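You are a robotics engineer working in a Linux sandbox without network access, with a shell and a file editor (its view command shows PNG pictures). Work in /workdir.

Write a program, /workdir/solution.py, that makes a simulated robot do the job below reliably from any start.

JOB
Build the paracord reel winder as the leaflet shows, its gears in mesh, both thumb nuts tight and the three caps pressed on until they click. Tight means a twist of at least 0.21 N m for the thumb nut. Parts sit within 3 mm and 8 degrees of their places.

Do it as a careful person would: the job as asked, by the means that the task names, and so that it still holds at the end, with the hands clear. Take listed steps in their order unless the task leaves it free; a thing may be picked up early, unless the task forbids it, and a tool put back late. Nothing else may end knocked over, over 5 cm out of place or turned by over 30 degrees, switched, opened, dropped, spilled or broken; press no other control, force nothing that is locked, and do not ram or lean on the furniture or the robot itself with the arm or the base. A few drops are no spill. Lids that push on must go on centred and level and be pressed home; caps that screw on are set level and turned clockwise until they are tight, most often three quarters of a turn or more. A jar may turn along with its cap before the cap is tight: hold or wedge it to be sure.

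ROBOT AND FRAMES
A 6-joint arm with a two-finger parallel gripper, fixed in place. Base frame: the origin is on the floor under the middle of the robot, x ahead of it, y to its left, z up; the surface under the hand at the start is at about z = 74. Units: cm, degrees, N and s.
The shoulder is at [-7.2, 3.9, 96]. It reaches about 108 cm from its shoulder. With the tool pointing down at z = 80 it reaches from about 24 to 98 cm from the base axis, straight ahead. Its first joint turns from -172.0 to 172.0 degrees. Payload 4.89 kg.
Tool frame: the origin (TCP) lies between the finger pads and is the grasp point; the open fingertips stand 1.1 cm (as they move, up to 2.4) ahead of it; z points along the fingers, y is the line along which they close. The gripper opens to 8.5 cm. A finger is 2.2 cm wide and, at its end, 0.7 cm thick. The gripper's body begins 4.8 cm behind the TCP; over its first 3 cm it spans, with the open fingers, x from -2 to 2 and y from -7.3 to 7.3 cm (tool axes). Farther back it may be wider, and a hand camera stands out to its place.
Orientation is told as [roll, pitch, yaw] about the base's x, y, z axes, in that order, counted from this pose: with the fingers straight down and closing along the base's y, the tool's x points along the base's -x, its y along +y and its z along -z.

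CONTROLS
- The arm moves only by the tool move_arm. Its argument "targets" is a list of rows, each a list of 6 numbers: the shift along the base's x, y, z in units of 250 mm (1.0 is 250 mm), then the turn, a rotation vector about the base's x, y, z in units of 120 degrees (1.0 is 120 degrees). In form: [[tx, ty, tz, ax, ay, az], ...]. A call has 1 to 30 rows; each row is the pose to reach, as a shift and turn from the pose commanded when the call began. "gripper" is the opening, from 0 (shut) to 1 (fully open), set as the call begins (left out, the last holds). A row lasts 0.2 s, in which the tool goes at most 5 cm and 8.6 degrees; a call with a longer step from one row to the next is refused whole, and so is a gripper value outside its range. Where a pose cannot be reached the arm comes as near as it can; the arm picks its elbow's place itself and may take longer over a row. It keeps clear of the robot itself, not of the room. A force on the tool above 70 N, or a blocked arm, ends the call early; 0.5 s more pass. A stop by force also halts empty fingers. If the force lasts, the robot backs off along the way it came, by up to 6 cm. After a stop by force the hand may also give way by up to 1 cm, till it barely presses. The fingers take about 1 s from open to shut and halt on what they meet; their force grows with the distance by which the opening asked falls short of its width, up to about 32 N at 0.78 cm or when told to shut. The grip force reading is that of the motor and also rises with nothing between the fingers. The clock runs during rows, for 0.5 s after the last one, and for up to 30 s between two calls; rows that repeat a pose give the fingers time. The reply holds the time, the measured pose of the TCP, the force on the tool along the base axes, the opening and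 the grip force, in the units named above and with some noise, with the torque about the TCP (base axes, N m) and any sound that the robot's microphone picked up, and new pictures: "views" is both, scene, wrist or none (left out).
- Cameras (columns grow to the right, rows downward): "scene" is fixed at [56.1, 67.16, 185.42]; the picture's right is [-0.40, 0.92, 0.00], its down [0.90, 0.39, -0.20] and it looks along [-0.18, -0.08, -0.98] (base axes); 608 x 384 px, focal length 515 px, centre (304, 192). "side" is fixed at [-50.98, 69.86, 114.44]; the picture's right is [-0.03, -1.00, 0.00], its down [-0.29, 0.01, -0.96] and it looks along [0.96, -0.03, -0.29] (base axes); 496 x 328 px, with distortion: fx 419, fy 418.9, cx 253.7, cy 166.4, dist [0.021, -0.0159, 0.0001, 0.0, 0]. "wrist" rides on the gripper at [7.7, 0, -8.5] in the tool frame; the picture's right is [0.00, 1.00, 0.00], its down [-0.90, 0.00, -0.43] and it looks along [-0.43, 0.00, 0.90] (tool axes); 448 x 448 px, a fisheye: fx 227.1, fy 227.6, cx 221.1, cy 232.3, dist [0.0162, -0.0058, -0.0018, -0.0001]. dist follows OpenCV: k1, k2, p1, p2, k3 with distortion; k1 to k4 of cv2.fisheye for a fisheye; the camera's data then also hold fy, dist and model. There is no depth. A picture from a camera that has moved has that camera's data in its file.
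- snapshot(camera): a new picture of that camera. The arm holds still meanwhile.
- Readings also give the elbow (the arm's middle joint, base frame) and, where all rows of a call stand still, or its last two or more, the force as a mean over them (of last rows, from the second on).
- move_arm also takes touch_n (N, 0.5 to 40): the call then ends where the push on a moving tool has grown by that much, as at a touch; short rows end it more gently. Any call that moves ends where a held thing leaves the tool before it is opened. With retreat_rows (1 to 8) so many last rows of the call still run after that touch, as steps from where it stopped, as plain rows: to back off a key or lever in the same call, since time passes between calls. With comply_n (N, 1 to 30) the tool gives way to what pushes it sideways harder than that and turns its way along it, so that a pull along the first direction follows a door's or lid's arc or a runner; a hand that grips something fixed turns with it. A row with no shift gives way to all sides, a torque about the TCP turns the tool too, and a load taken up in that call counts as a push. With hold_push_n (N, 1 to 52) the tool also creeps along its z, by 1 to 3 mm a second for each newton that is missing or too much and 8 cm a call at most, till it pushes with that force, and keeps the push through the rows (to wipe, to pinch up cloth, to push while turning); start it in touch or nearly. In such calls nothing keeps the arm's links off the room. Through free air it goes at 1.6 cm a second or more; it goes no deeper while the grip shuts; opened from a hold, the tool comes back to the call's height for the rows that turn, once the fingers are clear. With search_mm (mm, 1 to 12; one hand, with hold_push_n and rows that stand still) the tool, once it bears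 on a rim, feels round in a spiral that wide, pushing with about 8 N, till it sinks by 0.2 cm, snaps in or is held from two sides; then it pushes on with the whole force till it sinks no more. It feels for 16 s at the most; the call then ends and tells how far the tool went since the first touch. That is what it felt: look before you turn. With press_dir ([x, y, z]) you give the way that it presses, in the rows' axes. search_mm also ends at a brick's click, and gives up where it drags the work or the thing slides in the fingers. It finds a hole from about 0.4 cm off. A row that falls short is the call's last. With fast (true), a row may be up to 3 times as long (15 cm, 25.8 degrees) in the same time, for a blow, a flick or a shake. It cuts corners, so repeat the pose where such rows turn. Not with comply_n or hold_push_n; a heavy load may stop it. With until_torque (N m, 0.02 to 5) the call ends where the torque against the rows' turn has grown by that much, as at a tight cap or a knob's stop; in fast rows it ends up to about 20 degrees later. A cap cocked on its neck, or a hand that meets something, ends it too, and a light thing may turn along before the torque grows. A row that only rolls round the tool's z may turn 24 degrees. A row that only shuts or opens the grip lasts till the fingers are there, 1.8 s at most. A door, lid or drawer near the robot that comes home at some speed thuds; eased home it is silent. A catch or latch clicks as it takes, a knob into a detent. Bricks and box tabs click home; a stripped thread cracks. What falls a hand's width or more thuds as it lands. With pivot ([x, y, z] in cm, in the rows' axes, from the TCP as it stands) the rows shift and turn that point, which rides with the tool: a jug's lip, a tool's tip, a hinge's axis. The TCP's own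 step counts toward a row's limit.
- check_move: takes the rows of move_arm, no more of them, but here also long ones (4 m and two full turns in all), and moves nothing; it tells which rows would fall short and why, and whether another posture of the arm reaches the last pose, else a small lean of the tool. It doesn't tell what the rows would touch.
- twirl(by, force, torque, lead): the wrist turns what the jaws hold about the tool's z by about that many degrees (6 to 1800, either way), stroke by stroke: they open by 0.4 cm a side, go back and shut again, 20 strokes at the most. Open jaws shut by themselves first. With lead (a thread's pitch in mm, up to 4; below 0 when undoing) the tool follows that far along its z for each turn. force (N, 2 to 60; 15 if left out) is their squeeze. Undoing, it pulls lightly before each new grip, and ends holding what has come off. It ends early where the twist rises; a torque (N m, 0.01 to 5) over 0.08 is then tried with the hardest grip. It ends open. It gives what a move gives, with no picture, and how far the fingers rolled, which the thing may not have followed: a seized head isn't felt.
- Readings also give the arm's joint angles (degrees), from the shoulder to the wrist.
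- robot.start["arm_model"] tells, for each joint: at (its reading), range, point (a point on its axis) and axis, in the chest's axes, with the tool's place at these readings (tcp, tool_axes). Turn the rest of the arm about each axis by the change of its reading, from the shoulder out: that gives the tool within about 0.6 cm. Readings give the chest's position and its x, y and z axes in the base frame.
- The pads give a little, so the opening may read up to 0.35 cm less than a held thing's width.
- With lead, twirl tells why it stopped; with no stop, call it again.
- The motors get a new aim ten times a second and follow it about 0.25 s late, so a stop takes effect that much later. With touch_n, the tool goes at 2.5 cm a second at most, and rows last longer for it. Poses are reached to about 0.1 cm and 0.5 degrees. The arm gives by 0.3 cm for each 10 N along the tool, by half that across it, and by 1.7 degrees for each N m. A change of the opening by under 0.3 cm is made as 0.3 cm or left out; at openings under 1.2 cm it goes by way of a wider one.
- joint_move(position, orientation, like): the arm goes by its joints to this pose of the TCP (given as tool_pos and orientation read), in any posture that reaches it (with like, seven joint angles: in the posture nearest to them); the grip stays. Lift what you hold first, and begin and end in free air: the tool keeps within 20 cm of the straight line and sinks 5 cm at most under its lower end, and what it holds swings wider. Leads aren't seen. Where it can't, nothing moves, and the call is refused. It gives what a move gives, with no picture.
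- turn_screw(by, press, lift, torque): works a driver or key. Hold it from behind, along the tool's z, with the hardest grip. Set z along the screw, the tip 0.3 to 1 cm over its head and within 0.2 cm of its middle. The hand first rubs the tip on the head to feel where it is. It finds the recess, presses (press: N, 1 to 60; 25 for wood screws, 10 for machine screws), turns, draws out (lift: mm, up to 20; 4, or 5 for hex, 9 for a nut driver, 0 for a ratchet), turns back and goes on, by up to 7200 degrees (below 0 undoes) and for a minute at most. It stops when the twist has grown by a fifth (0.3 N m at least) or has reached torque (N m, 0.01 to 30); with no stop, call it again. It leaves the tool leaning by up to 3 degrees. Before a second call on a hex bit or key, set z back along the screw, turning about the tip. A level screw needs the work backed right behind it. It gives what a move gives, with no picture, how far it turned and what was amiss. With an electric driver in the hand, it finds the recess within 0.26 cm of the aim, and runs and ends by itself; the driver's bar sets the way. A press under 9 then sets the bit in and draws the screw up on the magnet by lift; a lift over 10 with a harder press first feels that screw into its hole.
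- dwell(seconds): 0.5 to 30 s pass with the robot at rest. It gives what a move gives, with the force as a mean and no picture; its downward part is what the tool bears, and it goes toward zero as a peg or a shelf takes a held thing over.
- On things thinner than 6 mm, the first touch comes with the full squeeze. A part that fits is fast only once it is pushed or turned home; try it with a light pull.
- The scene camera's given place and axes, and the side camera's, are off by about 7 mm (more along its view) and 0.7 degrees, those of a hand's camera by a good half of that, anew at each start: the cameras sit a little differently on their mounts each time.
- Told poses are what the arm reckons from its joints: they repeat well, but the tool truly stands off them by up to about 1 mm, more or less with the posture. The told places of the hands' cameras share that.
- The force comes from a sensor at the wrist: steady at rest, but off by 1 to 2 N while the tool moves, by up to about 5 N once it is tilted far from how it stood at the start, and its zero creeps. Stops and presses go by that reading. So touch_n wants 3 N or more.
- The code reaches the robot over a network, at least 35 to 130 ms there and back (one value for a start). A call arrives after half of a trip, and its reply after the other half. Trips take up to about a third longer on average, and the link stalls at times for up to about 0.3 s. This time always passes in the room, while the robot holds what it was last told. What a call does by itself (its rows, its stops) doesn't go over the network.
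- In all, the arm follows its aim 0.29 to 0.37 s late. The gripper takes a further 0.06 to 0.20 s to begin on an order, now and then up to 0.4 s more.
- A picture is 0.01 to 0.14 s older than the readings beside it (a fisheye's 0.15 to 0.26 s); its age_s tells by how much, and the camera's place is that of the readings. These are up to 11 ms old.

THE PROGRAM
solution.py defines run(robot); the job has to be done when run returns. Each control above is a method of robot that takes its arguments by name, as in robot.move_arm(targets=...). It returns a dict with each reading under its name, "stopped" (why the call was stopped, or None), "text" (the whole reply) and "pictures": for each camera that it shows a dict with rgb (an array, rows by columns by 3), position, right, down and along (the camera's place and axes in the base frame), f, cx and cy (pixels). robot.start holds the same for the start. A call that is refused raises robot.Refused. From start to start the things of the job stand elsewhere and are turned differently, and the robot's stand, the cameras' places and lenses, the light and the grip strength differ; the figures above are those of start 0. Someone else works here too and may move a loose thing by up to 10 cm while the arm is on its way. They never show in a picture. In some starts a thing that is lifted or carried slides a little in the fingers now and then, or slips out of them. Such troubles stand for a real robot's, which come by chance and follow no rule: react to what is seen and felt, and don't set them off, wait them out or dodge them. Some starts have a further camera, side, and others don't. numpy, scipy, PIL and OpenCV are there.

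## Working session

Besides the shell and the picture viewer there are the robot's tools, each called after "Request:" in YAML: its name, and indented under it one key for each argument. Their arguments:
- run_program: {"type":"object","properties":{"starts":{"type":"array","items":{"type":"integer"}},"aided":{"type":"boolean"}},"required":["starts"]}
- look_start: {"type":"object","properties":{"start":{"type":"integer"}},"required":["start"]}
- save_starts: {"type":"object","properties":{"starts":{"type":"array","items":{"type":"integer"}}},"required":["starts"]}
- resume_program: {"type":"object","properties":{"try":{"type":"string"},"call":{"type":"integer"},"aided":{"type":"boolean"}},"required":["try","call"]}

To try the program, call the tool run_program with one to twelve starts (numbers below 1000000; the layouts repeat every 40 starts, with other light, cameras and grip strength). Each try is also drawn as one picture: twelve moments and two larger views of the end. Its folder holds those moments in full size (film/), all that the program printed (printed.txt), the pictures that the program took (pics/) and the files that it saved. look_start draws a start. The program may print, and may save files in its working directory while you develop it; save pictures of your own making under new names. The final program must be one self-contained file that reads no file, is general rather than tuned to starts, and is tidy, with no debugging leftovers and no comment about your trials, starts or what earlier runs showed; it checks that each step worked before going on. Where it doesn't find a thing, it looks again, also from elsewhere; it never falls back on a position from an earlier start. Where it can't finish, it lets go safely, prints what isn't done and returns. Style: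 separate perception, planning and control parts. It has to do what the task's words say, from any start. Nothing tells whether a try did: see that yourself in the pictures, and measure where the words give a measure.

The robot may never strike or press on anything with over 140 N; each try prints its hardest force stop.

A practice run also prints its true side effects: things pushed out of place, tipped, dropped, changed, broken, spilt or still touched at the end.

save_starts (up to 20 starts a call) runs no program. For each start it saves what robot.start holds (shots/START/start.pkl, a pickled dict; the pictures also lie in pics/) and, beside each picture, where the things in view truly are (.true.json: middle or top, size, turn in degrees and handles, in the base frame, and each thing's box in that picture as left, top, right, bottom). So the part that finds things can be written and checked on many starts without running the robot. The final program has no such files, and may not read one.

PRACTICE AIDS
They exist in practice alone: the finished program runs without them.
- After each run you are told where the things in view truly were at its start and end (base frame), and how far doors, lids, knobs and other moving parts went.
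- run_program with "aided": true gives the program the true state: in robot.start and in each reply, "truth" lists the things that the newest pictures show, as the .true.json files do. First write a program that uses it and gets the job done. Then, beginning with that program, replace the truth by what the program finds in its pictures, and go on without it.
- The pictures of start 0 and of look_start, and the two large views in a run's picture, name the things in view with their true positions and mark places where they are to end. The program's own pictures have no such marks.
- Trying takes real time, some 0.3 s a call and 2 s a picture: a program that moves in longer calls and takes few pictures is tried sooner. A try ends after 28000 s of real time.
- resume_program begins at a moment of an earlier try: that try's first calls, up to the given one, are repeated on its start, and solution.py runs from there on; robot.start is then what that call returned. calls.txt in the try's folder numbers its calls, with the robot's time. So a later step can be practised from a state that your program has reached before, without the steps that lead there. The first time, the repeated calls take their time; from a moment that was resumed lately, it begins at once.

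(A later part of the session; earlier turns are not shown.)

```bash
cd /workdir && cat src/25_kit.py
```

```text
# ----------------------------------------------------------------------------------------------
# The kit: its parts and their places, as the leaflet shows them
# ----------------------------------------------------------------------------------------------

BASE_LENGTH, BASE_WIDTH, BASE_TOP = 30.5, 9.0, 1.35
PIN_X = (-12.95, -7.365, -1.585, 2.973, 9.444)
PIN_TOP = (6.8, 8.22, 6.87, 10.87, 6.8)
SLOT_X = 13.43
LABEL = (-7.29, 3.78, -4.38, -3.04)
PLATE_HALF = (12.8, 2.0)
BASE_TOUCH, PLATE_PRESSES = (13.0, -2.5), (-10.3, 6.4)     # bare places for the fingertips
NUT_TRAVEL = 0.76
GUIDE_EYE = np.array([(-0.2, -0.95, 7.0), (0.2, 0.95, 8.9)])


def base_shape():
    x, y = BASE_LENGTH / 2, BASE_WIDTH / 2
    shape = Shape(0.2).frame(-x, x, -y, y, BASE_TOP).frame(-x, x, -y, y, 0.0, 0.3).block(-x, x, -y, y, 0, BASE_TOP)
    shape.frame(*LABEL, BASE_TOP, 0.5).frame(SLOT_X - 0.23, SLOT_X + 0.23, -0.64, 0.64, BASE_TOP)
    for pin, top in zip(PIN_X, PIN_TOP):
        shape.drum(0.38, BASE_TOP, top - 0.1, pin)
    return shape


def tube_shape(radius, height):
    shape = Shape(0.1).ring(radius, height).ring(0.42, height).drum(radius, 0, height)
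    return shape.ring(radius, 0.0, weight=0.4).ring(0.42, 0.0)


def nut_shape():
    shape = Shape(0.1).ring(1.36, 1.38).ring(0.44, 1.38).ring(1.36, 0.55, weight=0.5).drum(1.36, 0.55, 1.38)
    return shape.ring(0.8, 0.05).ring(0.8, 0.55).ring(0.44, 0.05).drum(0.8, 0.05, 0.55, weight=0)


def cap_shape():
    shape = Shape(0.1).ring(0.96, 1.4, weight=0.3).ring(1.18, 1.05).ring(1.18, 0.0, weight=0.5).ring(0.5, 0.0)
    return shape.drum(1.18, 0, 1.05).drum(0.96, 1.05, 1.4, weight=0)


def gear_shape(teeth, root, tip, hub, squared):
    shape = Shape().drum(tip, 0, 1.0, weight=0).drum(1.03, 1.0, hub).ring(1.03, hub).ring(0.43, 0.0)
    for index, z, side in itertools.product(range(teeth), (0.0, 1.0), (-1, 1)):
        shape.line(*carry(upright(0, 0, z, 360 * index / teeth), [(root, 0.25 * side, 0), (tip, 0.11 * side, 0)]))
    if not squared:
        return shape.ring(0.43, hub)
    shape.frame(-0.66, 0.66, -0.66, 0.66, 4.7).ring(0.43, 4.7).posts(0.66, 0.66, hub, 4.7, 0.3)
    return shape.block(-0.66, 0.66, -0.66, 0.66, hub, 4.7)


def plate_shape():
    x, y = PLATE_HALF
    shape = Shape(0.15).frame(-x, x, -y, y, 0.8).block(-x, x, -y, y, 0, 0.8).ring(0.555, 0.8, -8.41)
    for x, radius in ((-11.2, 0.43), (-5.6, 1.1), (0.175, 0.43), (4.74, 1.1), (11.2, 0.43)):
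        shape.ring(radius, 0.8, x)
    return shape


def reel_shape():
    shape = Shape().ring(3.1, 4.1).ring(3.1, 0.3, weight=0.5).frame(-0.72, 0.72, -0.72, 0.72, 4.1, 2.0)
    return shape.drum(3.1, 3.8, 4.1, weight=0).drum(3.1, 0, 0.3, weight=0).drum(1.43, 0.3, 3.8)


def crank_shape():
    shape = Shape().ring(1.53, 1.4).ring(1.53, 0.0, weight=0.4).drum(1.53, 0, 1.4).frame(-0.71, 0.71, -0.71, 0.71, 1.4)
    shape.drum(0.81, 0.73, 3.6, -3.78, weight=0.4).ring(0.52, 4.0, -3.78, weight=0.3).block(-4.5, -1, -0.75, 0.75, 0, 0.73)
    for y, z in itertools.product((-0.75, 0.75), (0.0, 0.73)):
        shape.line((-1.4, y, z), (-4.5, y, z))
    return shape.drum(0.55, 3.6, 4.0, -3.78, weight=0)


def guide_shape():
    shape = Shape().drum(0.44, 1.35, 7.0).drum(0.76, 0.9, 1.35).ring(0.76, 1.35).ring(0.76, 0.9, weight=0.5)
    shape.block(-0.18, 0.18, -0.58, 0.58, 0, 0.9).frame(-0.18, 0.18, -0.58, 0.58, 0).posts(0.18, 0.58, 0, 0.9)
    shape.clear.append(GUIDE_EYE)
    for radius in (0.58, 0.95):
        eye = [(0.0, radius * x, 7.9 + radius * y) for x, y, _ in map(heading, range(0, 360, 20))]
        for index, corner in enumerate(eye):
            shape.line(eye[index - 1], corner)
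    return shape


def holder_shape():
    """The wooden block in which the cord guide stands."""
    return Shape().frame(-2.8, 2.8, -2.8, 2.8, 0.95).block(-2.8, 2.8, -2.8, 2.8, -0.5, 0.95)


def sticks_shape():
    """The wooden sticks on which the bridge plate lies."""
    return Shape().block(-8.3, -6.3, -3.2, 3.2, -1.2, 0).block(6.3, 8.3, -3.2, 3.2, -1.2, 0).block(-7, 7, -1, 1, -1.2, 0)


@dataclass(eq=False)
class Kind:
    """A kind of part."""
    name: str
    shape: Shape
    radius: float
    height: float
    face: tuple = ()           # inner radius, outer radius and height of a ring of even colour
    tints: tuple = ()          # how that colour may show against the table's wood
    width: float = 0.0         # where the fingers take it
    tips: tuple = ()           # heights of the fingertips over its foot, the best first
    period: int = 0            # the turn after which it looks the same; 0 if it is round
    oblong: tuple = ()         # half the length and width of its face, if that is a rectangle
    turns: tuple = (0,)        # the turns to try when looking for it
    look_alikes: tuple = (0,)  # further turns after which it looks nearly the same
    rest: float = 0.0          # height of its foot while it lies ready
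    stand: Shape = None        # what it then lies on, if not the table
    wiggles: tuple = ()        # the turns to and fro that bring it into line with its seat
    tilts: tuple = (0,)        # the tilts about its y axis in which it can rest on a table
    spins: tuple = ()          # its turns about its own axis in these tilts, where they matter
    slack: float = 3.0         # how far from the first of these it may be let go, to fall into it
    waists: tuple = ()         # (x, z, width) of the places at which it can be taken when fallen
    reversible: bool = False   # whether either end can be its foot

    def __post_init__(self):
        self.lying = self.shape + self.stand if self.stand else self.shape

    def rests(self):
        """The poses in which it can rest, with its middle over the origin and its lowest point at z = 0."""
        for tilt, spin in itertools.zip_longest(self.tilts, self.spins, fillvalue=0):
            frame = pose(axes=rotation((0, tilt, 0))) @ upright(0, 0, -self.height / 2, spin)
            yield tilt, shifted(frame, -carry(frame, np.vstack(self.shape.solids()))[:, 2].min() * UP)


BRASS = [(-0.07, 0.5, 0.05), (-0.32, -0.15, 0.7)]     # in plain light and in glare
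STEEL, BLACK, WHITE = [(-0.33, -0.4, 0.55)], [(-0.29, -0.41, -0.5)], [(-0.33, -0.4, 0.7)]
BLUE, RED, YELLOW = [(-0.82, -1.23, -0.4)], [(0.98, -0.4, -0.2)], [(-0.19, 0.75, 0.45)]
ORANGE, PALE_WOOD = [(0.6, 0.2, 0.3)], [(-0.08, 0.05, 0.3)]
BASE = Kind("base", base_shape(), 15.9, max(PIN_TOP))
BUSH = Kind("bush", tube_shape(0.89, 0.87), 0.9, 0.87, (0.5, 0.8, 0.87), BRASS, 1.8, (0.2,),
            tilts=(0, 90), waists=((0, 0.45, 1.8),), slack=40, reversible=True)
PILLAR = Kind("pillar", tube_shape(0.9, 3.4), 0.9, 3.4, (0.5, 0.8, 3.4), STEEL, 1.8, (1.0, 2.1),
              tilts=(0, 90), waists=((0, 1.7, 1.8), (0, 2.6, 1.8), (0, 0.8, 1.8)), slack=6, reversible=True)
NUT = Kind("thumb nut", nut_shape(), 1.4, 1.4, (0.6, 1.25, 1.4), BRASS, 2.78, (0.3,),
           tilts=(0, 90, 180), waists=((0, 0.95, 2.78),), slack=15)
CAP = Kind("cap", cap_shape(), 1.2, 1.4, (0.0, 1.0, 1.4), BLACK, 2.36, (0.25,),
           tilts=(0, 90, 180), waists=((0, 0.6, 2.36),), slack=30)
SMALL_GEAR = Kind("small gear", gear_shape(12, 1.5, 2.04, 3.45, True), 2.05, 4.7, (0.7, 1.5, 1.0), BLUE,
                  2.07, (1.8, 2.3), period=90, turns=range(0, 30, 4), look_alikes=range(0, 90, 30),
                  wiggles=(12, 20), tilts=(0, 109), waists=((0, 0.5, 4.02), (0, 2.6, 2.07)), slack=30)
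MIDDLE_GEAR = Kind("middle gear", gear_shape(18, 2.4, 2.97, 2.4, False), 3.0, 2.4, (1.2, 2.4, 1.0), WHITE,
                   2.07, (1.25,), period=20, turns=range(0, 20, 3),
                   wiggles=(12, 20, 20), tilts=(0, 144, 180), waists=((0, 0.5, 5.9),), slack=55)
LARGE_GEAR = Kind("large gear", gear_shape(20, 2.7, 3.25, 3.45, True), 3.25, 4.7, (1.2, 2.7, 1.0), RED,
                  2.07, (1.3, 2.0), period=90, turns=range(0, 18, 3), look_alikes=range(0, 90, 18),
                  wiggles=(12, 20, 20), tilts=(0, 124), waists=((0, 0.5, 6.45),), slack=40)
PLATE = Kind("bridge plate", plate_shape(), 13.0, 0.8, (0.6, 1.8, 0.8), YELLOW,
             4.0, (-0.7, 0.0, 0.15), period=360, oblong=PLATE_HALF, turns=(-2, 0, 2, 178, 180, 182),
             rest=1.2, stand=sticks_shape(), wiggles=(1.5, 1.5))
REEL = Kind("reel", reel_shape(), 3.1, 4.1, (1.2, 2.9, 4.1), ORANGE,
            6.2, (1.2, 2.0), period=90, turns=range(0, 90, 9),
            wiggles=(12, 25, 35), tilts=(0, 90), waists=((0, 3.9, 6.2),), slack=25)
CRANK = Kind("crank", crank_shape(), 4.6, 4.0, (0.9, 1.4, 1.4), BLACK,
             3.08, (0.25,), period=360, turns=range(0, 360, 6), wiggles=(12, 25, 35),
             tilts=(0, 90, 90), spins=(0, 101, -101), waists=((-3.78, 2.8, 1.62), (-3.78, 3.2, 1.62)), slack=15)
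GUIDE = Kind("cord guide", guide_shape(), 4.0, 8.9, (1.2, 2.7, 0.95), PALE_WOOD + STEEL + BLACK,
             0.94, (4.6, 5.3, 5.9, 3.9, 3.2, 2.4), period=180, oblong=(2.8, 2.8), turns=(-4, 0, 4), look_alikes=(0, 90),
             rest=0.5, stand=holder_shape(), wiggles=(10, 15), tilts=(93.4, 88.4), spins=(0, 90), slack=60,
             waists=tuple((0, z, 0.94) for z in (4.4, 5.2, 3.6, 6.0)))


@dataclass(eq=False)
class Step:
    """A part's place on the base, and the height of its foot where it first meets pin or slot."""
    kind: Kind
    x: float
    z: float
    entry: float
    yaw: float = 0.0

    @property
    def seat(self):
        return upright(self.x, 0, self.z, self.yaw)

    @property
    def leeway(self):
        """How far over its seat the part may stay when it is let go: a nut is yet to be turned down, a cap to be pressed."""
        return {NUT: NUT_TRAVEL + 0.22, CAP: 0.5}.get(self.kind, 0.3)

    def holds(self, kind, frame):
        """Whether a part of this kind, in this pose on the base, is in this step's place."""
        x, y, z = carry(inverse(self.seat), frame[:3, 3])
        return kind is self.kind and tilt_of(frame) < 8 and math.hypot(x, y) < 0.3 and -0.2 < z < self.leeway


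def on_pin(kind, pin, z, yaw=0.0):
    return Step(kind, PIN_X[pin], z, PIN_TOP[pin], yaw)


STEPS = [on_pin(BUSH, 1, 1.38), on_pin(BUSH, 2, 1.38), on_pin(BUSH, 3, 1.38),
         on_pin(SMALL_GEAR, 3, 2.28), on_pin(MIDDLE_GEAR, 2, 2.28, 10.0), on_pin(LARGE_GEAR, 1, 2.28),
         on_pin(PILLAR, 0, 1.38), on_pin(PILLAR, 4, 1.38),
         Step(PLATE, (PIN_X[0] + PIN_X[4]) / 2, 4.8, max(PIN_TOP)),
         on_pin(NUT, 0, 5.6), on_pin(NUT, 4, 5.6),
         on_pin(REEL, 3, 5.76), on_pin(CRANK, 1, 5.76, 90.0),
         on_pin(CAP, 1, PIN_TOP[1] - 0.86), on_pin(CAP, 2, PIN_TOP[2] - 0.86), on_pin(CAP, 3, PIN_TOP[3] - 0.86),
         Step(GUIDE, SLOT_X, 0.42, BASE_TOP)]


@dataclass(eq=False)
class Part:
    """A loose part; `stocked` while it is still on the holder or sticks in which it came."""
    kind: Kind
    frame: np.ndarray
    stocked: bool = False

    @property
    def shape(self):
        return self.kind.lying if self.on_stand else self.kind.shape

    @property
    def position(self):
        return self.frame[:3, 3]

    @property
    def middle(self):
        return carry(self.frame, self.kind.height / 2 * UP)

    @property
    def on_stand(self):
        return self.stocked and self.kind.stand is not None

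    @property
    def fallen(self):
        return tilt_of(self.frame) > 30

    def at(self, frame):
        return Part(self.kind, frame, self.stocked)
```

```bash
cd /workdir && cat src/30_site.py src/35_parts.py
```

```text
# ----------------------------------------------------------------------------------------------
# Perception: the table and the leaflet
# ----------------------------------------------------------------------------------------------

TABLE_HEIGHT, TABLE_SIZE = 74.0, np.array([91.6, 57.5])
LEAFLET_WIDTH, LEAFLET_LENGTH, LEAFLET_LEAN = 42.3, 30.2, 28.0


def grid(xs, ys, z=0.0):
    """Points of a level grid, rows along y and columns along x."""
    x, y = np.meshgrid(xs, ys)
    return np.stack([x, y, np.full(x.shape, z)], -1)


def colours_at(views, points, screens=()):
    """The colour of each point in each view, NaN where the view does not show it."""
    colours = np.array([sample(view.colour, view.project(points)) for view in views])
    for colour, view in zip(colours, views):
        colour[~view.shows(points, screens=screens)] = np.nan
    return colours


def mean_seen(values, axis=0):
    """Mean of the values that are not NaN; NaN where there are none."""
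    count = np.isfinite(values).sum(axis)
    return np.where(count > 0, np.nansum(values, axis) / np.maximum(count, 1), np.nan)


@dataclass
class Table:
    """The top's middle, with x along it and y away from the robot, and half its length and depth."""
    frame: np.ndarray
    half: np.ndarray

    @property
    def z(self):
        return self.frame[2, 3]

    @property
    def radius(self):
        return np.linalg.norm(self.half)

    def nearest(self, point):
        """The point of the top, well inside its outline, that is nearest to this one."""
        return carry(self.frame, (*np.clip(carry(inverse(self.frame), point)[:2], 4.0 - self.half, self.half - 4.0), 0.0))

    def inset(self, points):
        """How far inside the top's outline these points lie."""
        return (self.half - np.abs(carry(inverse(self.frame), points)[..., :2])).min(-1)

    def cells(self, step, rim=0.0):
        return carry(self.frame, grid(*(np.arange(rim - half, half - rim, step) for half in self.half)))


def best_rectangle(image, corner, step, half, band):
    """The pose and score of the rectangle along whose sides a level map falls off the most.

    The map's rows run along y and its columns along x, from `corner` in steps of `step`.
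    """
    size = len(image)
    middle = np.array(image.shape[::-1]) / 2 - 0.5
    span, reach = np.round(2 * half / step).astype(int), np.round(half / step).astype(int)
    shift, best = max(1, round(band / step)), (0.0, None)
    turn_step = min(3.0, math.degrees(band / half[0]))
    for yaw in np.arange(-90.0, 90.0, turn_step):
        level = cv2.warpAffine(image, cv2.getRotationMatrix2D(tuple(middle), yaw, 1.0), (size, size), borderValue=np.nan)
        score = np.zeros_like(level)
        for axis, length, distance in ((1, span[1], reach[0]), (0, span[0], reach[1])):
            fall = np.clip(np.nan_to_num(np.roll(level, shift, axis) - np.roll(level, -shift, axis)), -0.25, 0.25)
            fall = cv2.blur(fall, (1, length) if axis else (length, 1), borderType=cv2.BORDER_CONSTANT)
            score += (np.roll(fall, -distance, axis) - np.roll(fall, distance, axis)) * length / (2 * span.sum())
        _, top, _, place = cv2.minMaxLoc(score)
        if top > best[0]:
            centre = corner + step * (np.r_[middle, 0] + rotation((0, 0, yaw)) @ np.r_[place - middle, 0])
            best = top, upright(*centre, yaw)
    return best


def find_table(views, centre):
    """The wooden top near this point: a rectangle that is redder than the room round it."""
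    points = grid(*(np.arange(-100.0, 100.0) + c for c in centre[:2]), TABLE_HEIGHT)
    redness = mean_seen(colours_at(views, points))[..., 0].astype(np.float32)
    score, frame = best_rectangle(np.clip(redness, 0.05, 0.6), points[0, 0], 1.0, TABLE_SIZE / 2, 2.0)
    if score < 0.04:
        return None
    if frame[:2, 1] @ frame[:2, 3] < 0:
        frame = turned(frame, (0, 0, 180))
    return refine_table(Table(frame, TABLE_SIZE / 2), views)


def refine_table(table, views):
    """Moves each side of the table to where the redness falls off most steeply."""
    across, best = np.arange(-3.5, 3.6, 0.25), None
    for turn in np.arange(-2.0, 2.1, 0.5):
        frame, sides, total = table.frame @ upright(0, 0, 0, turn), [], 0.0
        for side in range(4):
            distance, length = table.half[side % 2], table.half[1 - side % 2] - 4
            band = carry(frame @ upright(0, 0, 0, 90 * side), grid(distance + across, np.arange(-length, length, 2.0)))
            redness = np.clip(mean_seen(colours_at(views, band)[..., 0]), -0.1, 0.6)
            fall = np.nansum(np.clip(redness[:, :-4] - redness[:, 4:], -0.2, 0.2), 0)
            sides.append(distance + (across[2:-2][fall.argmax()] if fall.max() > 0.5 else 0.0))
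            total += fall.max()
        if best is None or total > best[0]:
            best = total, frame, np.reshape(sides, (2, 2))
    _, frame, (high, low) = best
    return Table(frame @ upright(*(high - low) / 2, 0), (high + low) / 2)


def leaflet_sheet(foot):
    """The frame of the leaflet's face from that of its lower edge: y runs up the sheet."""
    return foot @ pose(axes=rotation((90 - LEAFLET_LEAN, 0, 0)))


@functools.cache
def leaflet_shape():
    half = LEAFLET_WIDTH / 2
    return Shape(0.5).frame(-half, half, 0, LEAFLET_LENGTH, 0).block(-half, half, 0, LEAFLET_LENGTH, -0.3, 0)


def find_leaflet(views, table):
    """The lower edge of the leaflet: a bright sheet that leans back, with wood round it."""
    half = LEAFLET_WIDTH / 2
    rim = [((x, 0), (0, -1)) for x in np.arange(1 - half, half, 2.0)]
    rim += [((side * half, y), (side, 0)) for side in (-1, 1) for y in np.arange(1.0, 26.0, 2.0)]
    place, outward = np.array(rim).transpose(1, 0, 2)
    place, outward = np.c_[place, np.zeros(len(rim))], np.c_[outward, np.zeros(len(rim))]
    best = (0.0, None)
    for turn in (-8, -4, 0, 4, 8):
        axes = table.frame @ upright(0, 0, 0, turn)
        feet = carry(axes, grid(np.arange(half - table.half[0], table.half[0] - half), np.arange(-12, table.half[1] - 8)))
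        feet = feet.reshape(-1, 1, 3)
        inner, outer = (colours_at(views, feet + (place + side * outward) @ leaflet_sheet(axes)[:3, :3].T)
                        for side in (-0.8, 0.8))
        step = np.minimum(outer[..., 0] - inner[..., 0], 0.3) + 0.3 * np.minimum(inner[..., 2] - outer[..., 2], 0.8)
        score = np.nansum(mean_seen(step), -1) / len(rim)
        if score.max() > best[0]:
            best = score.max(), pose(feet[score.argmax(), 0], axes[:3, :3])
    return best[1] if best[0] > 0.15 else None


def refine_leaflet(foot, views):
    values, _ = align(leaflet_shape(), views, lambda values, _: leaflet_sheet(slide(foot, values)), (1, 1, 3),
                      reaches=(8, 6, 4, 3, 2, 1.5))
    return slide(foot, values)
# ----------------------------------------------------------------------------------------------
# Perception: the base and the parts
# ----------------------------------------------------------------------------------------------

# Yellowness, saturation and brightness, each in units of how much the wood varies in it.
COLOUR_AXES = np.array([(-14.5, 8.2, 0.0), (3.3, 5.8, 0.0), (0.0, 0.0, 2.9)])
FAINT_LIKENESS, LEAST_LIKENESS, SURE_LIKENESS = 0.26, 0.35, 0.45
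SURE_EVIDENCE, LEAST_SUPPORT = 28.0, 0.45
ON_PIN_DOUBT, PROPPED_DOUBT = 0.55, 1.6      # the freer a pose is, the more evidence it needs
PROP_HEIGHTS = (0.7, 1.4, 2.2)
SEARCH_ORDER = (PLATE, LARGE_GEAR, SMALL_GEAR, MIDDLE_GEAR, REEL, CRANK, GUIDE, NUT, CAP, PILLAR, BUSH)


class Scene:
    """What is known of the work place."""

    def __init__(self, table):
        self.table, self.leaflet, self.base = table, None, None
        self.loose = []      # parts on the table
        self.built = {}      # step: its part's pose on the base
        self.lost = []       # parts that have to be found again, as they were last known
        self.missing = []    # lost parts that a search has not found
        self.stands = []     # (shape, pose) of what a part has lain on
        self.blocked = []    # poses of the tool at which it has been held up

    def lose(self, parts):
        self.loose = [part for part in self.loose if part not in parts]
        self.lost += parts

    def take_up(self, part):
        self.loose.remove(part)
        if part.on_stand:
            self.stands.append((part.kind.stand, part.frame))

    def raise_all(self, height):
        """Corrects the height of the table and of all that is on it."""
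        self.table.frame, self.leaflet, self.base = (shifted(frame, height * UP) for frame in (self.table.frame, self.leaflet, self.base))
        for part in self.loose:
            part.frame = shifted(part.frame, height * UP)

    def assembly(self, without=None):
        """The base and what is on it, as (shape, pose) pairs."""
        base = [] if self.base is None or without is BASE else [(BASE.shape, self.base)]
        return base + [(step.kind.shape, self.base @ frame) for step, frame in self.built.items() if step is not without]

    def things(self, without=None):
        loose = [(part.shape, part.frame) for part in self.loose if part is not without]
        return self.assembly(without) + loose + self.stands

    def screens(self, without=None):
        """All that may hide something."""
        return [(leaflet_shape(), leaflet_sheet(self.leaflet))] + self.things(without)

    def bare(self, points):
        """Which points lie over the table, but not over the leaflet or the base."""
        x, y, _ = np.moveaxis(carry(inverse(self.leaflet), points), -1, 0)
        free = (self.table.inset(points) > -0.5) & ((np.abs(x) > LEAFLET_WIDTH / 2 + 0.3) | (y < -0.3))
        x, y, _ = np.moveaxis(carry(inverse(self.base), points), -1, 0)
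        return free & ((np.abs(x) > BASE_LENGTH / 2) | (np.abs(y) > BASE_WIDTH / 2))

    def wood(self, view):
        """The colour of the table in this view."""
        if view.wood is None:
            points = self.table.cells(2.0, 2.0).reshape(-1, 3)
            points = points[self.bare(points) & view.shows(points, self.screens())]
            nearest = points[np.argsort(np.linalg.norm(points - view.eye, axis=1))[:400]]
            view.wood = np.median(sample(view.colour, view.project(nearest)), 0) if len(nearest) else np.zeros(3)
        return view.wood


def square_cells(centre, reach, step):
    return grid(*(np.arange(-reach, reach, step) + c for c in centre[:2]), centre[2])


def find_base(views, scene):
    """The base: a grey rectangle on the wood, with its white label on the -y side."""
    table = scene.table
    points = square_cells(table.frame[:3, 3] + BASE_TOP * UP, table.radius, 0.5)
    redness = mean_seen(colours_at(views, points, scene.screens()[:1]))[..., 0].astype(np.float32)
    redness[table.inset(points) < 0] = np.nan
    score, frame = best_rectangle(-redness, points[0, 0], 0.5, np.array([BASE_LENGTH, BASE_WIDTH]) / 2, 0.8)
    if score < 0.1:
        return None
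    label = grid(np.arange(LABEL[0], LABEL[1], 0.25), np.arange(LABEL[2] + 0.3, LABEL[3], 0.25), BASE_TOP).reshape(-1, 3)
    frames = [shifted(turned(frame, (0, 0, turn)), -BASE_TOP * UP) for turn in (0, 180)]
    return max(frames, key=lambda option: np.nan_to_num(mean_seen(colours_at(views, carry(option, label))[..., 2].ravel())))


def fit_mount(views, base):
    """How the hand camera sits on its mount, and the base's exact pose, from views of the base."""
    def place(values, view):
        view.remount(values[3:])
        return slide(base, values)

    values, support = align(BASE.shape, views, place, (1, 1, 3) + (0.5,) * 6, reaches=(9, 7, 5, 4, 3, 2, 1.5, 1.5))
    return values[3:], slide(base, values), support


def fit_base(views, scene):
    """The base's exact pose from close views of it, and the share of its edges found."""
    values, support = align(BASE.shape, views, lambda values, _: slide(scene.base, values), (1, 1, 3),
                            (9, 7, 5, 4, 3, 2, 1.5), scene.screens(BASE))
    return slide(scene.base, values), support


def tint_match(contrast, tints):
    """About 1 where a contrast has one of these tints, about 0 where it has none or another one."""
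    contrast, tints = contrast @ COLOUR_AXES.T, tints @ COLOUR_AXES.T
    strengths = np.linalg.norm(tints, axis=1)
    amount = np.maximum(contrast @ tints.T, 0.0) / strengths ** 2
    purity = amount * strengths / (np.linalg.norm(contrast, axis=-1, keepdims=True) + 1e-6)
    return (np.tanh(2.0 * amount) * purity ** 2).max(-1)


def tint_map(views, scene, points):
    """The points' colours against the wood's, from the views that look most nearly down on them."""
    total, weights = np.zeros(points.shape), np.full(points.shape[:-1] + (1,), 1e-12)
    bare = scene.bare(points)
    for view in views:
        way = view.eye - points
        distance = np.linalg.norm(way, axis=-1)
        seen = bare & (way[..., 2] > 0.5 * distance)
        seen[seen] = view.shows(points[seen], scene.screens()[:1] + scene.assembly())
        if seen.any():
            weight = (way[seen, 2:] / distance[seen, None]) ** 6 / distance[seen, None] ** 2
            total[seen] += weight * (sample(view.colour, view.project(points[seen])) - scene.wood(view))
            weights[seen] += weight
    return (total / weights).astype(np.float32)


def ring_mean(image, inner, outer, step):
    ticks = np.arange(-math.ceil(outer / step), math.ceil(outer / step) + 1) * step
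    radius = np.hypot(*np.meshgrid(ticks, ticks))
    kernel = np.clip(np.minimum(radius - inner, outer - radius) / step + 0.5, 0.0, 1.0)
    return cv2.filter2D(image, -1, kernel / kernel.sum())


def covers(part, points, margin):
    """Which points lie over or under a loose part."""
    return part.shape.lies_over(part.frame, points - 10.0 * UP, margin)


def likely_places(kind, tints, points, known):
    """Poses at which a level map of tints may show this kind of part, the most likely first."""
    step, (inner, outer, z) = points[0, 1, 0] - points[0, 0, 0], kind.face
    if kind.oblong:
        yellowness = np.clip(tints @ COLOUR_AXES[0] / (COLOUR_AXES[0] @ kind.tints[0]), -0.5, 1.0).astype(np.float32)
        for part in known:
            yellowness[covers(part, points, 0.6)] = 0.0
        _, frame = best_rectangle(0.25 * yellowness[::2, ::2], points[0, 0], 2 * step, np.array(kind.oblong), 0.5)
        return [] if frame is None else [shifted(frame, -z * UP)]
    rim = 1.53 if kind is CRANK else kind.radius
    contrast = ring_mean(tints, inner, outer, step) - ring_mean(tints, rim + 0.1, rim + 0.7, step)
    merit = (tint_match(contrast, kind.tints) * np.linalg.norm(contrast @ COLOUR_AXES.T, axis=-1) ** 0.5).astype(np.float32)
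    peaks = (merit > 0.1) & (merit == cv2.dilate(merit, np.ones((7, 7))))
    spots = points[peaks][np.argsort(-merit[peaks])]
    for part in known:
        spots = spots[~covers(part, spots, 0.6 * rim)]
    return [pose(spot - z * UP) for spot in spots[:24]]


def face_points(part):
    """Points at which a view from above shows the part's colour."""
    if part.fallen or part.kind is GUIDE and not part.stocked:
        body = part.kind.shape.solids()[0]
        return carry(part.frame, 0.7 * body + 0.3 * body.mean(0))
    inner, outer, z = part.kind.face
    return carry(part.frame, [radius * heading(yaw) + z * UP for radius in np.linspace(inner, outer, 3) for yaw in range(0, 360, 30)])


def best_views(part, views, screens, count=3):
    """The nearest views that show most of this part."""
    face = face_points(part)
    clear = [view for view in views if view.shows(face, screens).mean() > 0.55]
    return sorted(clear, key=lambda view: np.linalg.norm(view.eye - face[0]) + gap(view.eye, face[0]))[:count]


def edge_scores(shape, frame, views, screens, shifts=np.zeros((1, 3))):
    """How clearly the views show the shape's edges after each of these small shifts, from 0 to 1."""
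    found, possible = np.zeros(len(shifts)), 1e-9
    for view in views:
        edges = edges_in_view(shape, frame, view, screens)
        if len(edges):
            pixels = view.project(carry(frame, edges[:, :3]) + shifts[:, None])
            found += view.edge_strength(pixels, outline(edges, frame, view)[1]) @ edges[:, 6]
            possible += edges[:, 6].sum()
    return found / possible


def colour_match(part, views, scene):
    tints = np.array([np.median(sample(view.colour, view.project(face_points(part))), 0) - scene.wood(view) for view in views])
    return tint_match(tints, part.kind.tints).max()


def likeness(part, views, scene, screens):
    """How much the views look like this part, by edges and colour, from 0 to 1."""
    return edge_scores(part.shape, part.frame, views, screens)[0] * math.sqrt(colour_match(part, views, scene))


def sharp_edges(shape, frame, view, screens=()):
    """The length (px) of the edges in the view that this pose fits sharply; it can be compared between poses."""
    edges = edges_in_view(shape, frame, view, screens)
    if not len(edges):
        return 0.0
    pixels, normals = outline(edges, frame, view)
    offset, clearness = view.nearest_edges(pixels, normals, 1.5)
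    overlap = np.exp(-((pixels[:, None] - pixels) ** 2).sum(-1) / 1.5 ** 2).sum(1)
    return ((clearness * np.exp(-(offset / 0.7) ** 2) - 0.12) / overlap).sum()


def evidence(part, views, scene, screens):
    """How much speaks for this part in this pose, by edges and colour; a long part has to show more edges."""
    views = best_views(part, views, screens, 4)
    if not views:
        return 0.0
    edges = sum(sharp_edges(part.shape, part.frame, view, screens) for view in views)
    return edges * math.sqrt(colour_match(part, views, scene)) / max(1.0, part.kind.height / 3.5)


def best_shift(part, views, screens, reach, turns=(0.0,)):
    """The part moved a little, in one of these turns, to where it fits the edges best."""
    ticks = np.arange(-reach, reach + 0.01, 0.1)
    shifts, best = grid(ticks, ticks).reshape(-1, 3), (-1.0, part.frame)
    for turn in turns:
        option = turned(part.frame, (0, 0, turn), part.middle)
        scores = edge_scores(part.shape, option, views, screens, shifts)
        if scores.max() > best[0]:
            best = scores.max(), shifted(option, shifts[scores.argmax()])
    return part.at(best[1])


def has_heading(part):
    """Whether the part looks different when it is turned about the upright."""
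    return bool(part.kind.period) or 30 < tilt_of(part.frame) < 170


def fit_part(part, views, scene, screens, reach=0.5, turns=(0.0,), look_alikes=(0.0,)):
    """The part where the views show it near this pose, and its likeness there; None if they do not show the place."""
    views = best_views(part, views, screens)
    if not views:
        return None, 0.0
    screens = [screen for screen in screens if gap(screen[1][:3, 3], part.position) < 30]
    if reach > 1.5:
        part, reach = best_shift(part, views, screens, reach), 0.5
    part = best_shift(part, views, screens, reach, turns)
    values, _ = align(part.shape, views, lambda values, _: slide(part.frame, values, part.middle),
                      (0.3, 0.3, 3.0 if has_heading(part) else 1e-3), screens=screens)
    part = best_shift(part.at(slide(part.frame, values, part.middle)), views, screens, 0.0, look_alikes)
    return part, likeness(part, views, scene, screens)


def find_parts(kinds, views, scene, centre, reach):
    """Parts of these kinds (one for each entry) that lie ready round this point and are not yet known."""
    maps, found = {}, []
    for kind in sorted(set(kinds), key=SEARCH_ORDER.index):
        level, wanted, fits = round(kind.rest + kind.face[2], 1), kinds.count(kind), []
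        known, screens = scene.loose + found, scene.screens() + [(part.shape, part.frame) for part in found]
        if level not in maps:
            points = square_cells((*centre[:2], scene.table.z + level), reach, 0.2)
            maps[level] = tint_map(views, scene, points), points
        for frame in likely_places(kind, *maps[level], known):
            part, score = fit_part(Part(kind, frame, True), views, scene, screens,
                                   {REEL: 2.4, PLATE: 1.2}.get(kind, 0.5), kind.turns, kind.look_alikes)
            if score > LEAST_LIKENESS and not any(covers(other, part.position[None], 0.5)[0] for other in known):
                if all(gap(part.position, other.position) > 1.0 for _, other in fits):
                    fits.append((score, part))
            if sum(score > SURE_LIKENESS for score, _ in fits) >= wanted:
                break
        found += [part for _, part in sorted(fits, key=lambda fit: -fit[0])[:wanted]]
    return found


def rough_scores(shape, frame, places, views, screens):
    """How well the shape's outline from above, moved from the origin to each place, fits the blurred views."""
    edges = shape.visible(1e3 * frame[2, :3])
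    edges = edges[::1 + len(edges) // 60]
    found, seen = np.zeros(len(places)), np.full(len(places), 1e-9)
    for view in views:
        near = np.linalg.norm(places[:, :2] - view.eye[:2], axis=1) < 0.8 * (view.eye[2] - places[:, 2])
        near[near] = view.shows(places[near] + 0.7 * UP, screens)
        if near.any():
            normals = outline(edges, shifted(frame, places[near].mean(0)), view)[1]
            pixels = view.project((carry(frame, edges[:, :3]) + places[near, None]).astype(np.float32))
            found[near] += view.edge_strength(pixels, normals, 1.3) @ edges[:, 6] / edges[:, 6].sum()
            seen[near] += 1
    return found / seen


def known_edges(view, scene):
    """The points at which this view shows edges of what is known, the base's label among them."""
    label = grid(np.arange(LABEL[0], LABEL[1], 0.3), np.arange(LABEL[2], LABEL[3], 0.3), BASE_TOP).reshape(-1, 3)
    seen = [carry(frame, edges_in_view(shape, frame, view)[:, :3]) for shape, frame in scene.screens()]
    return np.vstack([carry(scene.base, label), *seen])


def find_fallen(kind, places, views, scene):
    """The best evidence of a part of this kind that rests in any way at one of these places, and that part."""
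    screens, found = scene.screens(), [(0.0, None)]
    views = [view.ignoring(known_edges(view, scene)) for view in views]
    for tilt, rest in kind.rests():
        step = min(15, round(30 / max(kind.radius, kind.height / 2)))
        yaws = range(0, 360, step) if 0 < tilt < 180 else range(0, min(kind.period, 360) or 1, step)
        scores = np.array([rough_scores(kind.shape, upright(0, 0, 0, yaw) @ rest, places, views, screens) for yaw in yaws])
        for _ in range(5):
            turn, index = np.unravel_index(scores.argmax(), scores.shape)
            near = np.linalg.norm(places - places[index], axis=1) < 1.5
            scores[np.ix_(np.abs(wrap(np.array(yaws) - yaws[turn])) < 90, near)] = 0.0
            part = Part(kind, upright(*places[index], yaws[turn]) @ rest)
            part, _ = fit_part(part, views, scene, screens, 0.3, (-step / 3, 0, step / 3) if len(yaws) > 1 else (0,),
                               (0,) if tilt else kind.look_alikes)
            if part:
                found.append((evidence(part, views, scene, screens), part))
    return max(found, key=lambda option: option[0])


def find_propped(part, views, scene):
    """The best evidence that a part rests near this pose, but on top of something or with one side on it, and that part."""
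    screens, shape, found = scene.screens(), part.kind.shape, []
    views = [view.ignoring(known_edges(view, scene)) for view in views]
    corners = np.vstack(shape.solids())
    floor = carry(part.frame, corners)[:, 2].min()
    starts = [shifted(part.frame, prop * UP) for prop in PROP_HEIGHTS]
    for turn, prop in itertools.product(range(0, 360, 45), PROP_HEIGHTS):
        axis = heading(yaw_of(part.frame) + turn)
        span = 0.8 * np.ptp(carry(part.frame, corners) @ np.cross(UP, axis))
        frame = turned(part.frame, math.degrees(math.atan2(prop, span)) * axis, part.middle)
        starts.append(shifted(frame, (floor - carry(frame, corners)[:, 2].min()) * UP))

    def fitted(start):
        def place(values, _=None):
            return shifted(turned(start.frame, values[3:], start.middle), values[:3])

        return part.at(place(align(shape, views, place, (0.3, 0.3, 0.3, 5, 5, 5), (5, 3, 2, 1.5), screens)[0]))

    for start in starts:
        option = fitted(best_shift(part.at(start), views, screens, 0.8))
        found.append((evidence(option, views, scene, screens) / PROPPED_DOUBT, option))
    return max(found, key=lambda option: option[0])


def find_on_pin(step, views, scene):
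    """The best evidence that a step's part has come down on its pin or slot, at any height, and that part."""
    kind, screens, found = step.kind, scene.screens(), [(0.0, None)]
    turns, look_alikes = ((0,), (0,)) if kind.oblong else (kind.turns, kind.look_alikes)
    for height in np.arange(0.0, step.entry - step.z, 0.25):
        part = Part(kind, scene.base @ shifted(step.seat, height * UP))
        part, score = fit_part(part, views, scene, screens, 0.1, turns, look_alikes)
        if score > LEAST_LIKENESS:
            found.append((evidence(part, views, scene, screens) / ON_PIN_DOUBT, part))
    return max(found, key=lambda option: option[0])


def is_seated(step, view, scene):
    """Whether a view shows a step's part on its seat, or a nut on top of its stud."""
    part = Part(step.kind, scene.base @ shifted(step.seat, NUT_TRAVEL * UP * (step.kind is NUT)))
    return fit_part(part, [view], scene, scene.screens(), 0.1, (-6, 0, 6) if step.kind.period else (0,))[1] > FAINT_LIKENESS


def has_moved(part, view, scene):
    """Whether a near view shows that a loose part is no longer where it was."""
    way = view.eye - part.position
    if way[2] < gap(view.eye, part.position) or way[2] > 35:
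        return False
    fitted, score = fit_part(part, [view], scene, scene.screens(part), 0.3)
    return fitted is not None and score < FAINT_LIKENESS


def assembly_edges(view, scene, screens):
    """The edges in this view of the base and of the parts that cannot turn out of place on it, in the base's frame."""
    shape = Shape()
    fixed = [(step, step.kind, seat) for step, seat in scene.built.items() if step.kind is PLATE or not step.kind.period]
    for item, kind, seat in [(BASE, BASE, pose())] + fixed:
        edges = edges_in_view(kind.shape, scene.base @ seat, view, scene.screens(item) + screens)
        shape.add(carry(seat, edges[:, :3]), edges[:, 3:6] @ seat[:3, :3].T, edges[:, 6] * (1.0 if kind is BASE else 0.4))
    return shape


def refit_base(view, scene, screens=()):
    """The base's pose as this view shows it; None if it is not within a few millimetres of where it was."""
    shape = assembly_edges(view, scene, list(screens))

    def fitted(start):
        values, support = align(shape, [view], lambda values, _: slide(start, values), (0.3, 0.3, 0.7), (5, 3, 2, 1.5))
        return sharp_edges(shape, slide(start, values), view), support, slide(start, values)

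    score, support, here = fitted(scene.base)
    shifts = grid(*2 * [np.arange(-2.0, 2.01, 0.1)]).reshape(-1, 3)
    rival, _, there = fitted(shifted(scene.base, shifts[edge_scores(shape, scene.base, [view], (), shifts).argmax()]))
    return here if support > LEAST_SUPPORT and (rival < 1.08 * score or gap(here[:3, 3], there[:3, 3]) < 0.2) else None


def fit_held(kind, held, view):
    """A held part's pose in the tool frame, taking its height for granted; None if it has slid or tipped."""
    frame, ahead = view.tool @ held, heading(yaw_of(view.tool))
    pads = carry(view.tool, (finger_reach(view.opening) - 0.7) * UP)
    spins = kind.period and kind is not GUIDE

    def fitted(shift=(0.0, 0.0, 0.0), spin=0.0, tip=0.0):
        def place(values, _=None):
            return turned(slide(shifted(frame, shift), values[:3] + spin * UP), (tip + values[3]) * view.tool[:3, 1], pads)

        values, _ = align(kind.shape, [view], place, (0.15, 0.1, 3.0 if spins else 1e-3, 5.0 if tip else 1e-3), (4, 2.5, 1.5))
        return sharp_edges(kind.shape, place(values), view) - 0.15 * abs(spin), place(values)

    score, best = max((fitted(spin=spin) for spin in ((0, -6, 6, -12, 12) if spins else (0,))), key=lambda fit: fit[0])
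    shifts = [*np.outer((-1.0, -0.7, -0.4, 0.4, 0.7, 1.0), ahead), *np.outer((-0.5, -1.0, -1.6), UP)]
    slid = [rival - 4.5 for rival, there in map(fitted, shifts) if np.linalg.norm(there[:3, 3] - best[:3, 3]) > 0.25]
    tipped = [rival - 10.0 for rival, there in (fitted(tip=tip) for tip in (-22, -11, 11, 22)) if tilt_of(inverse(best) @ there) > 9]
    return inverse(view.tool) @ best if max(slid + tipped) < 1.2 * score else None
```

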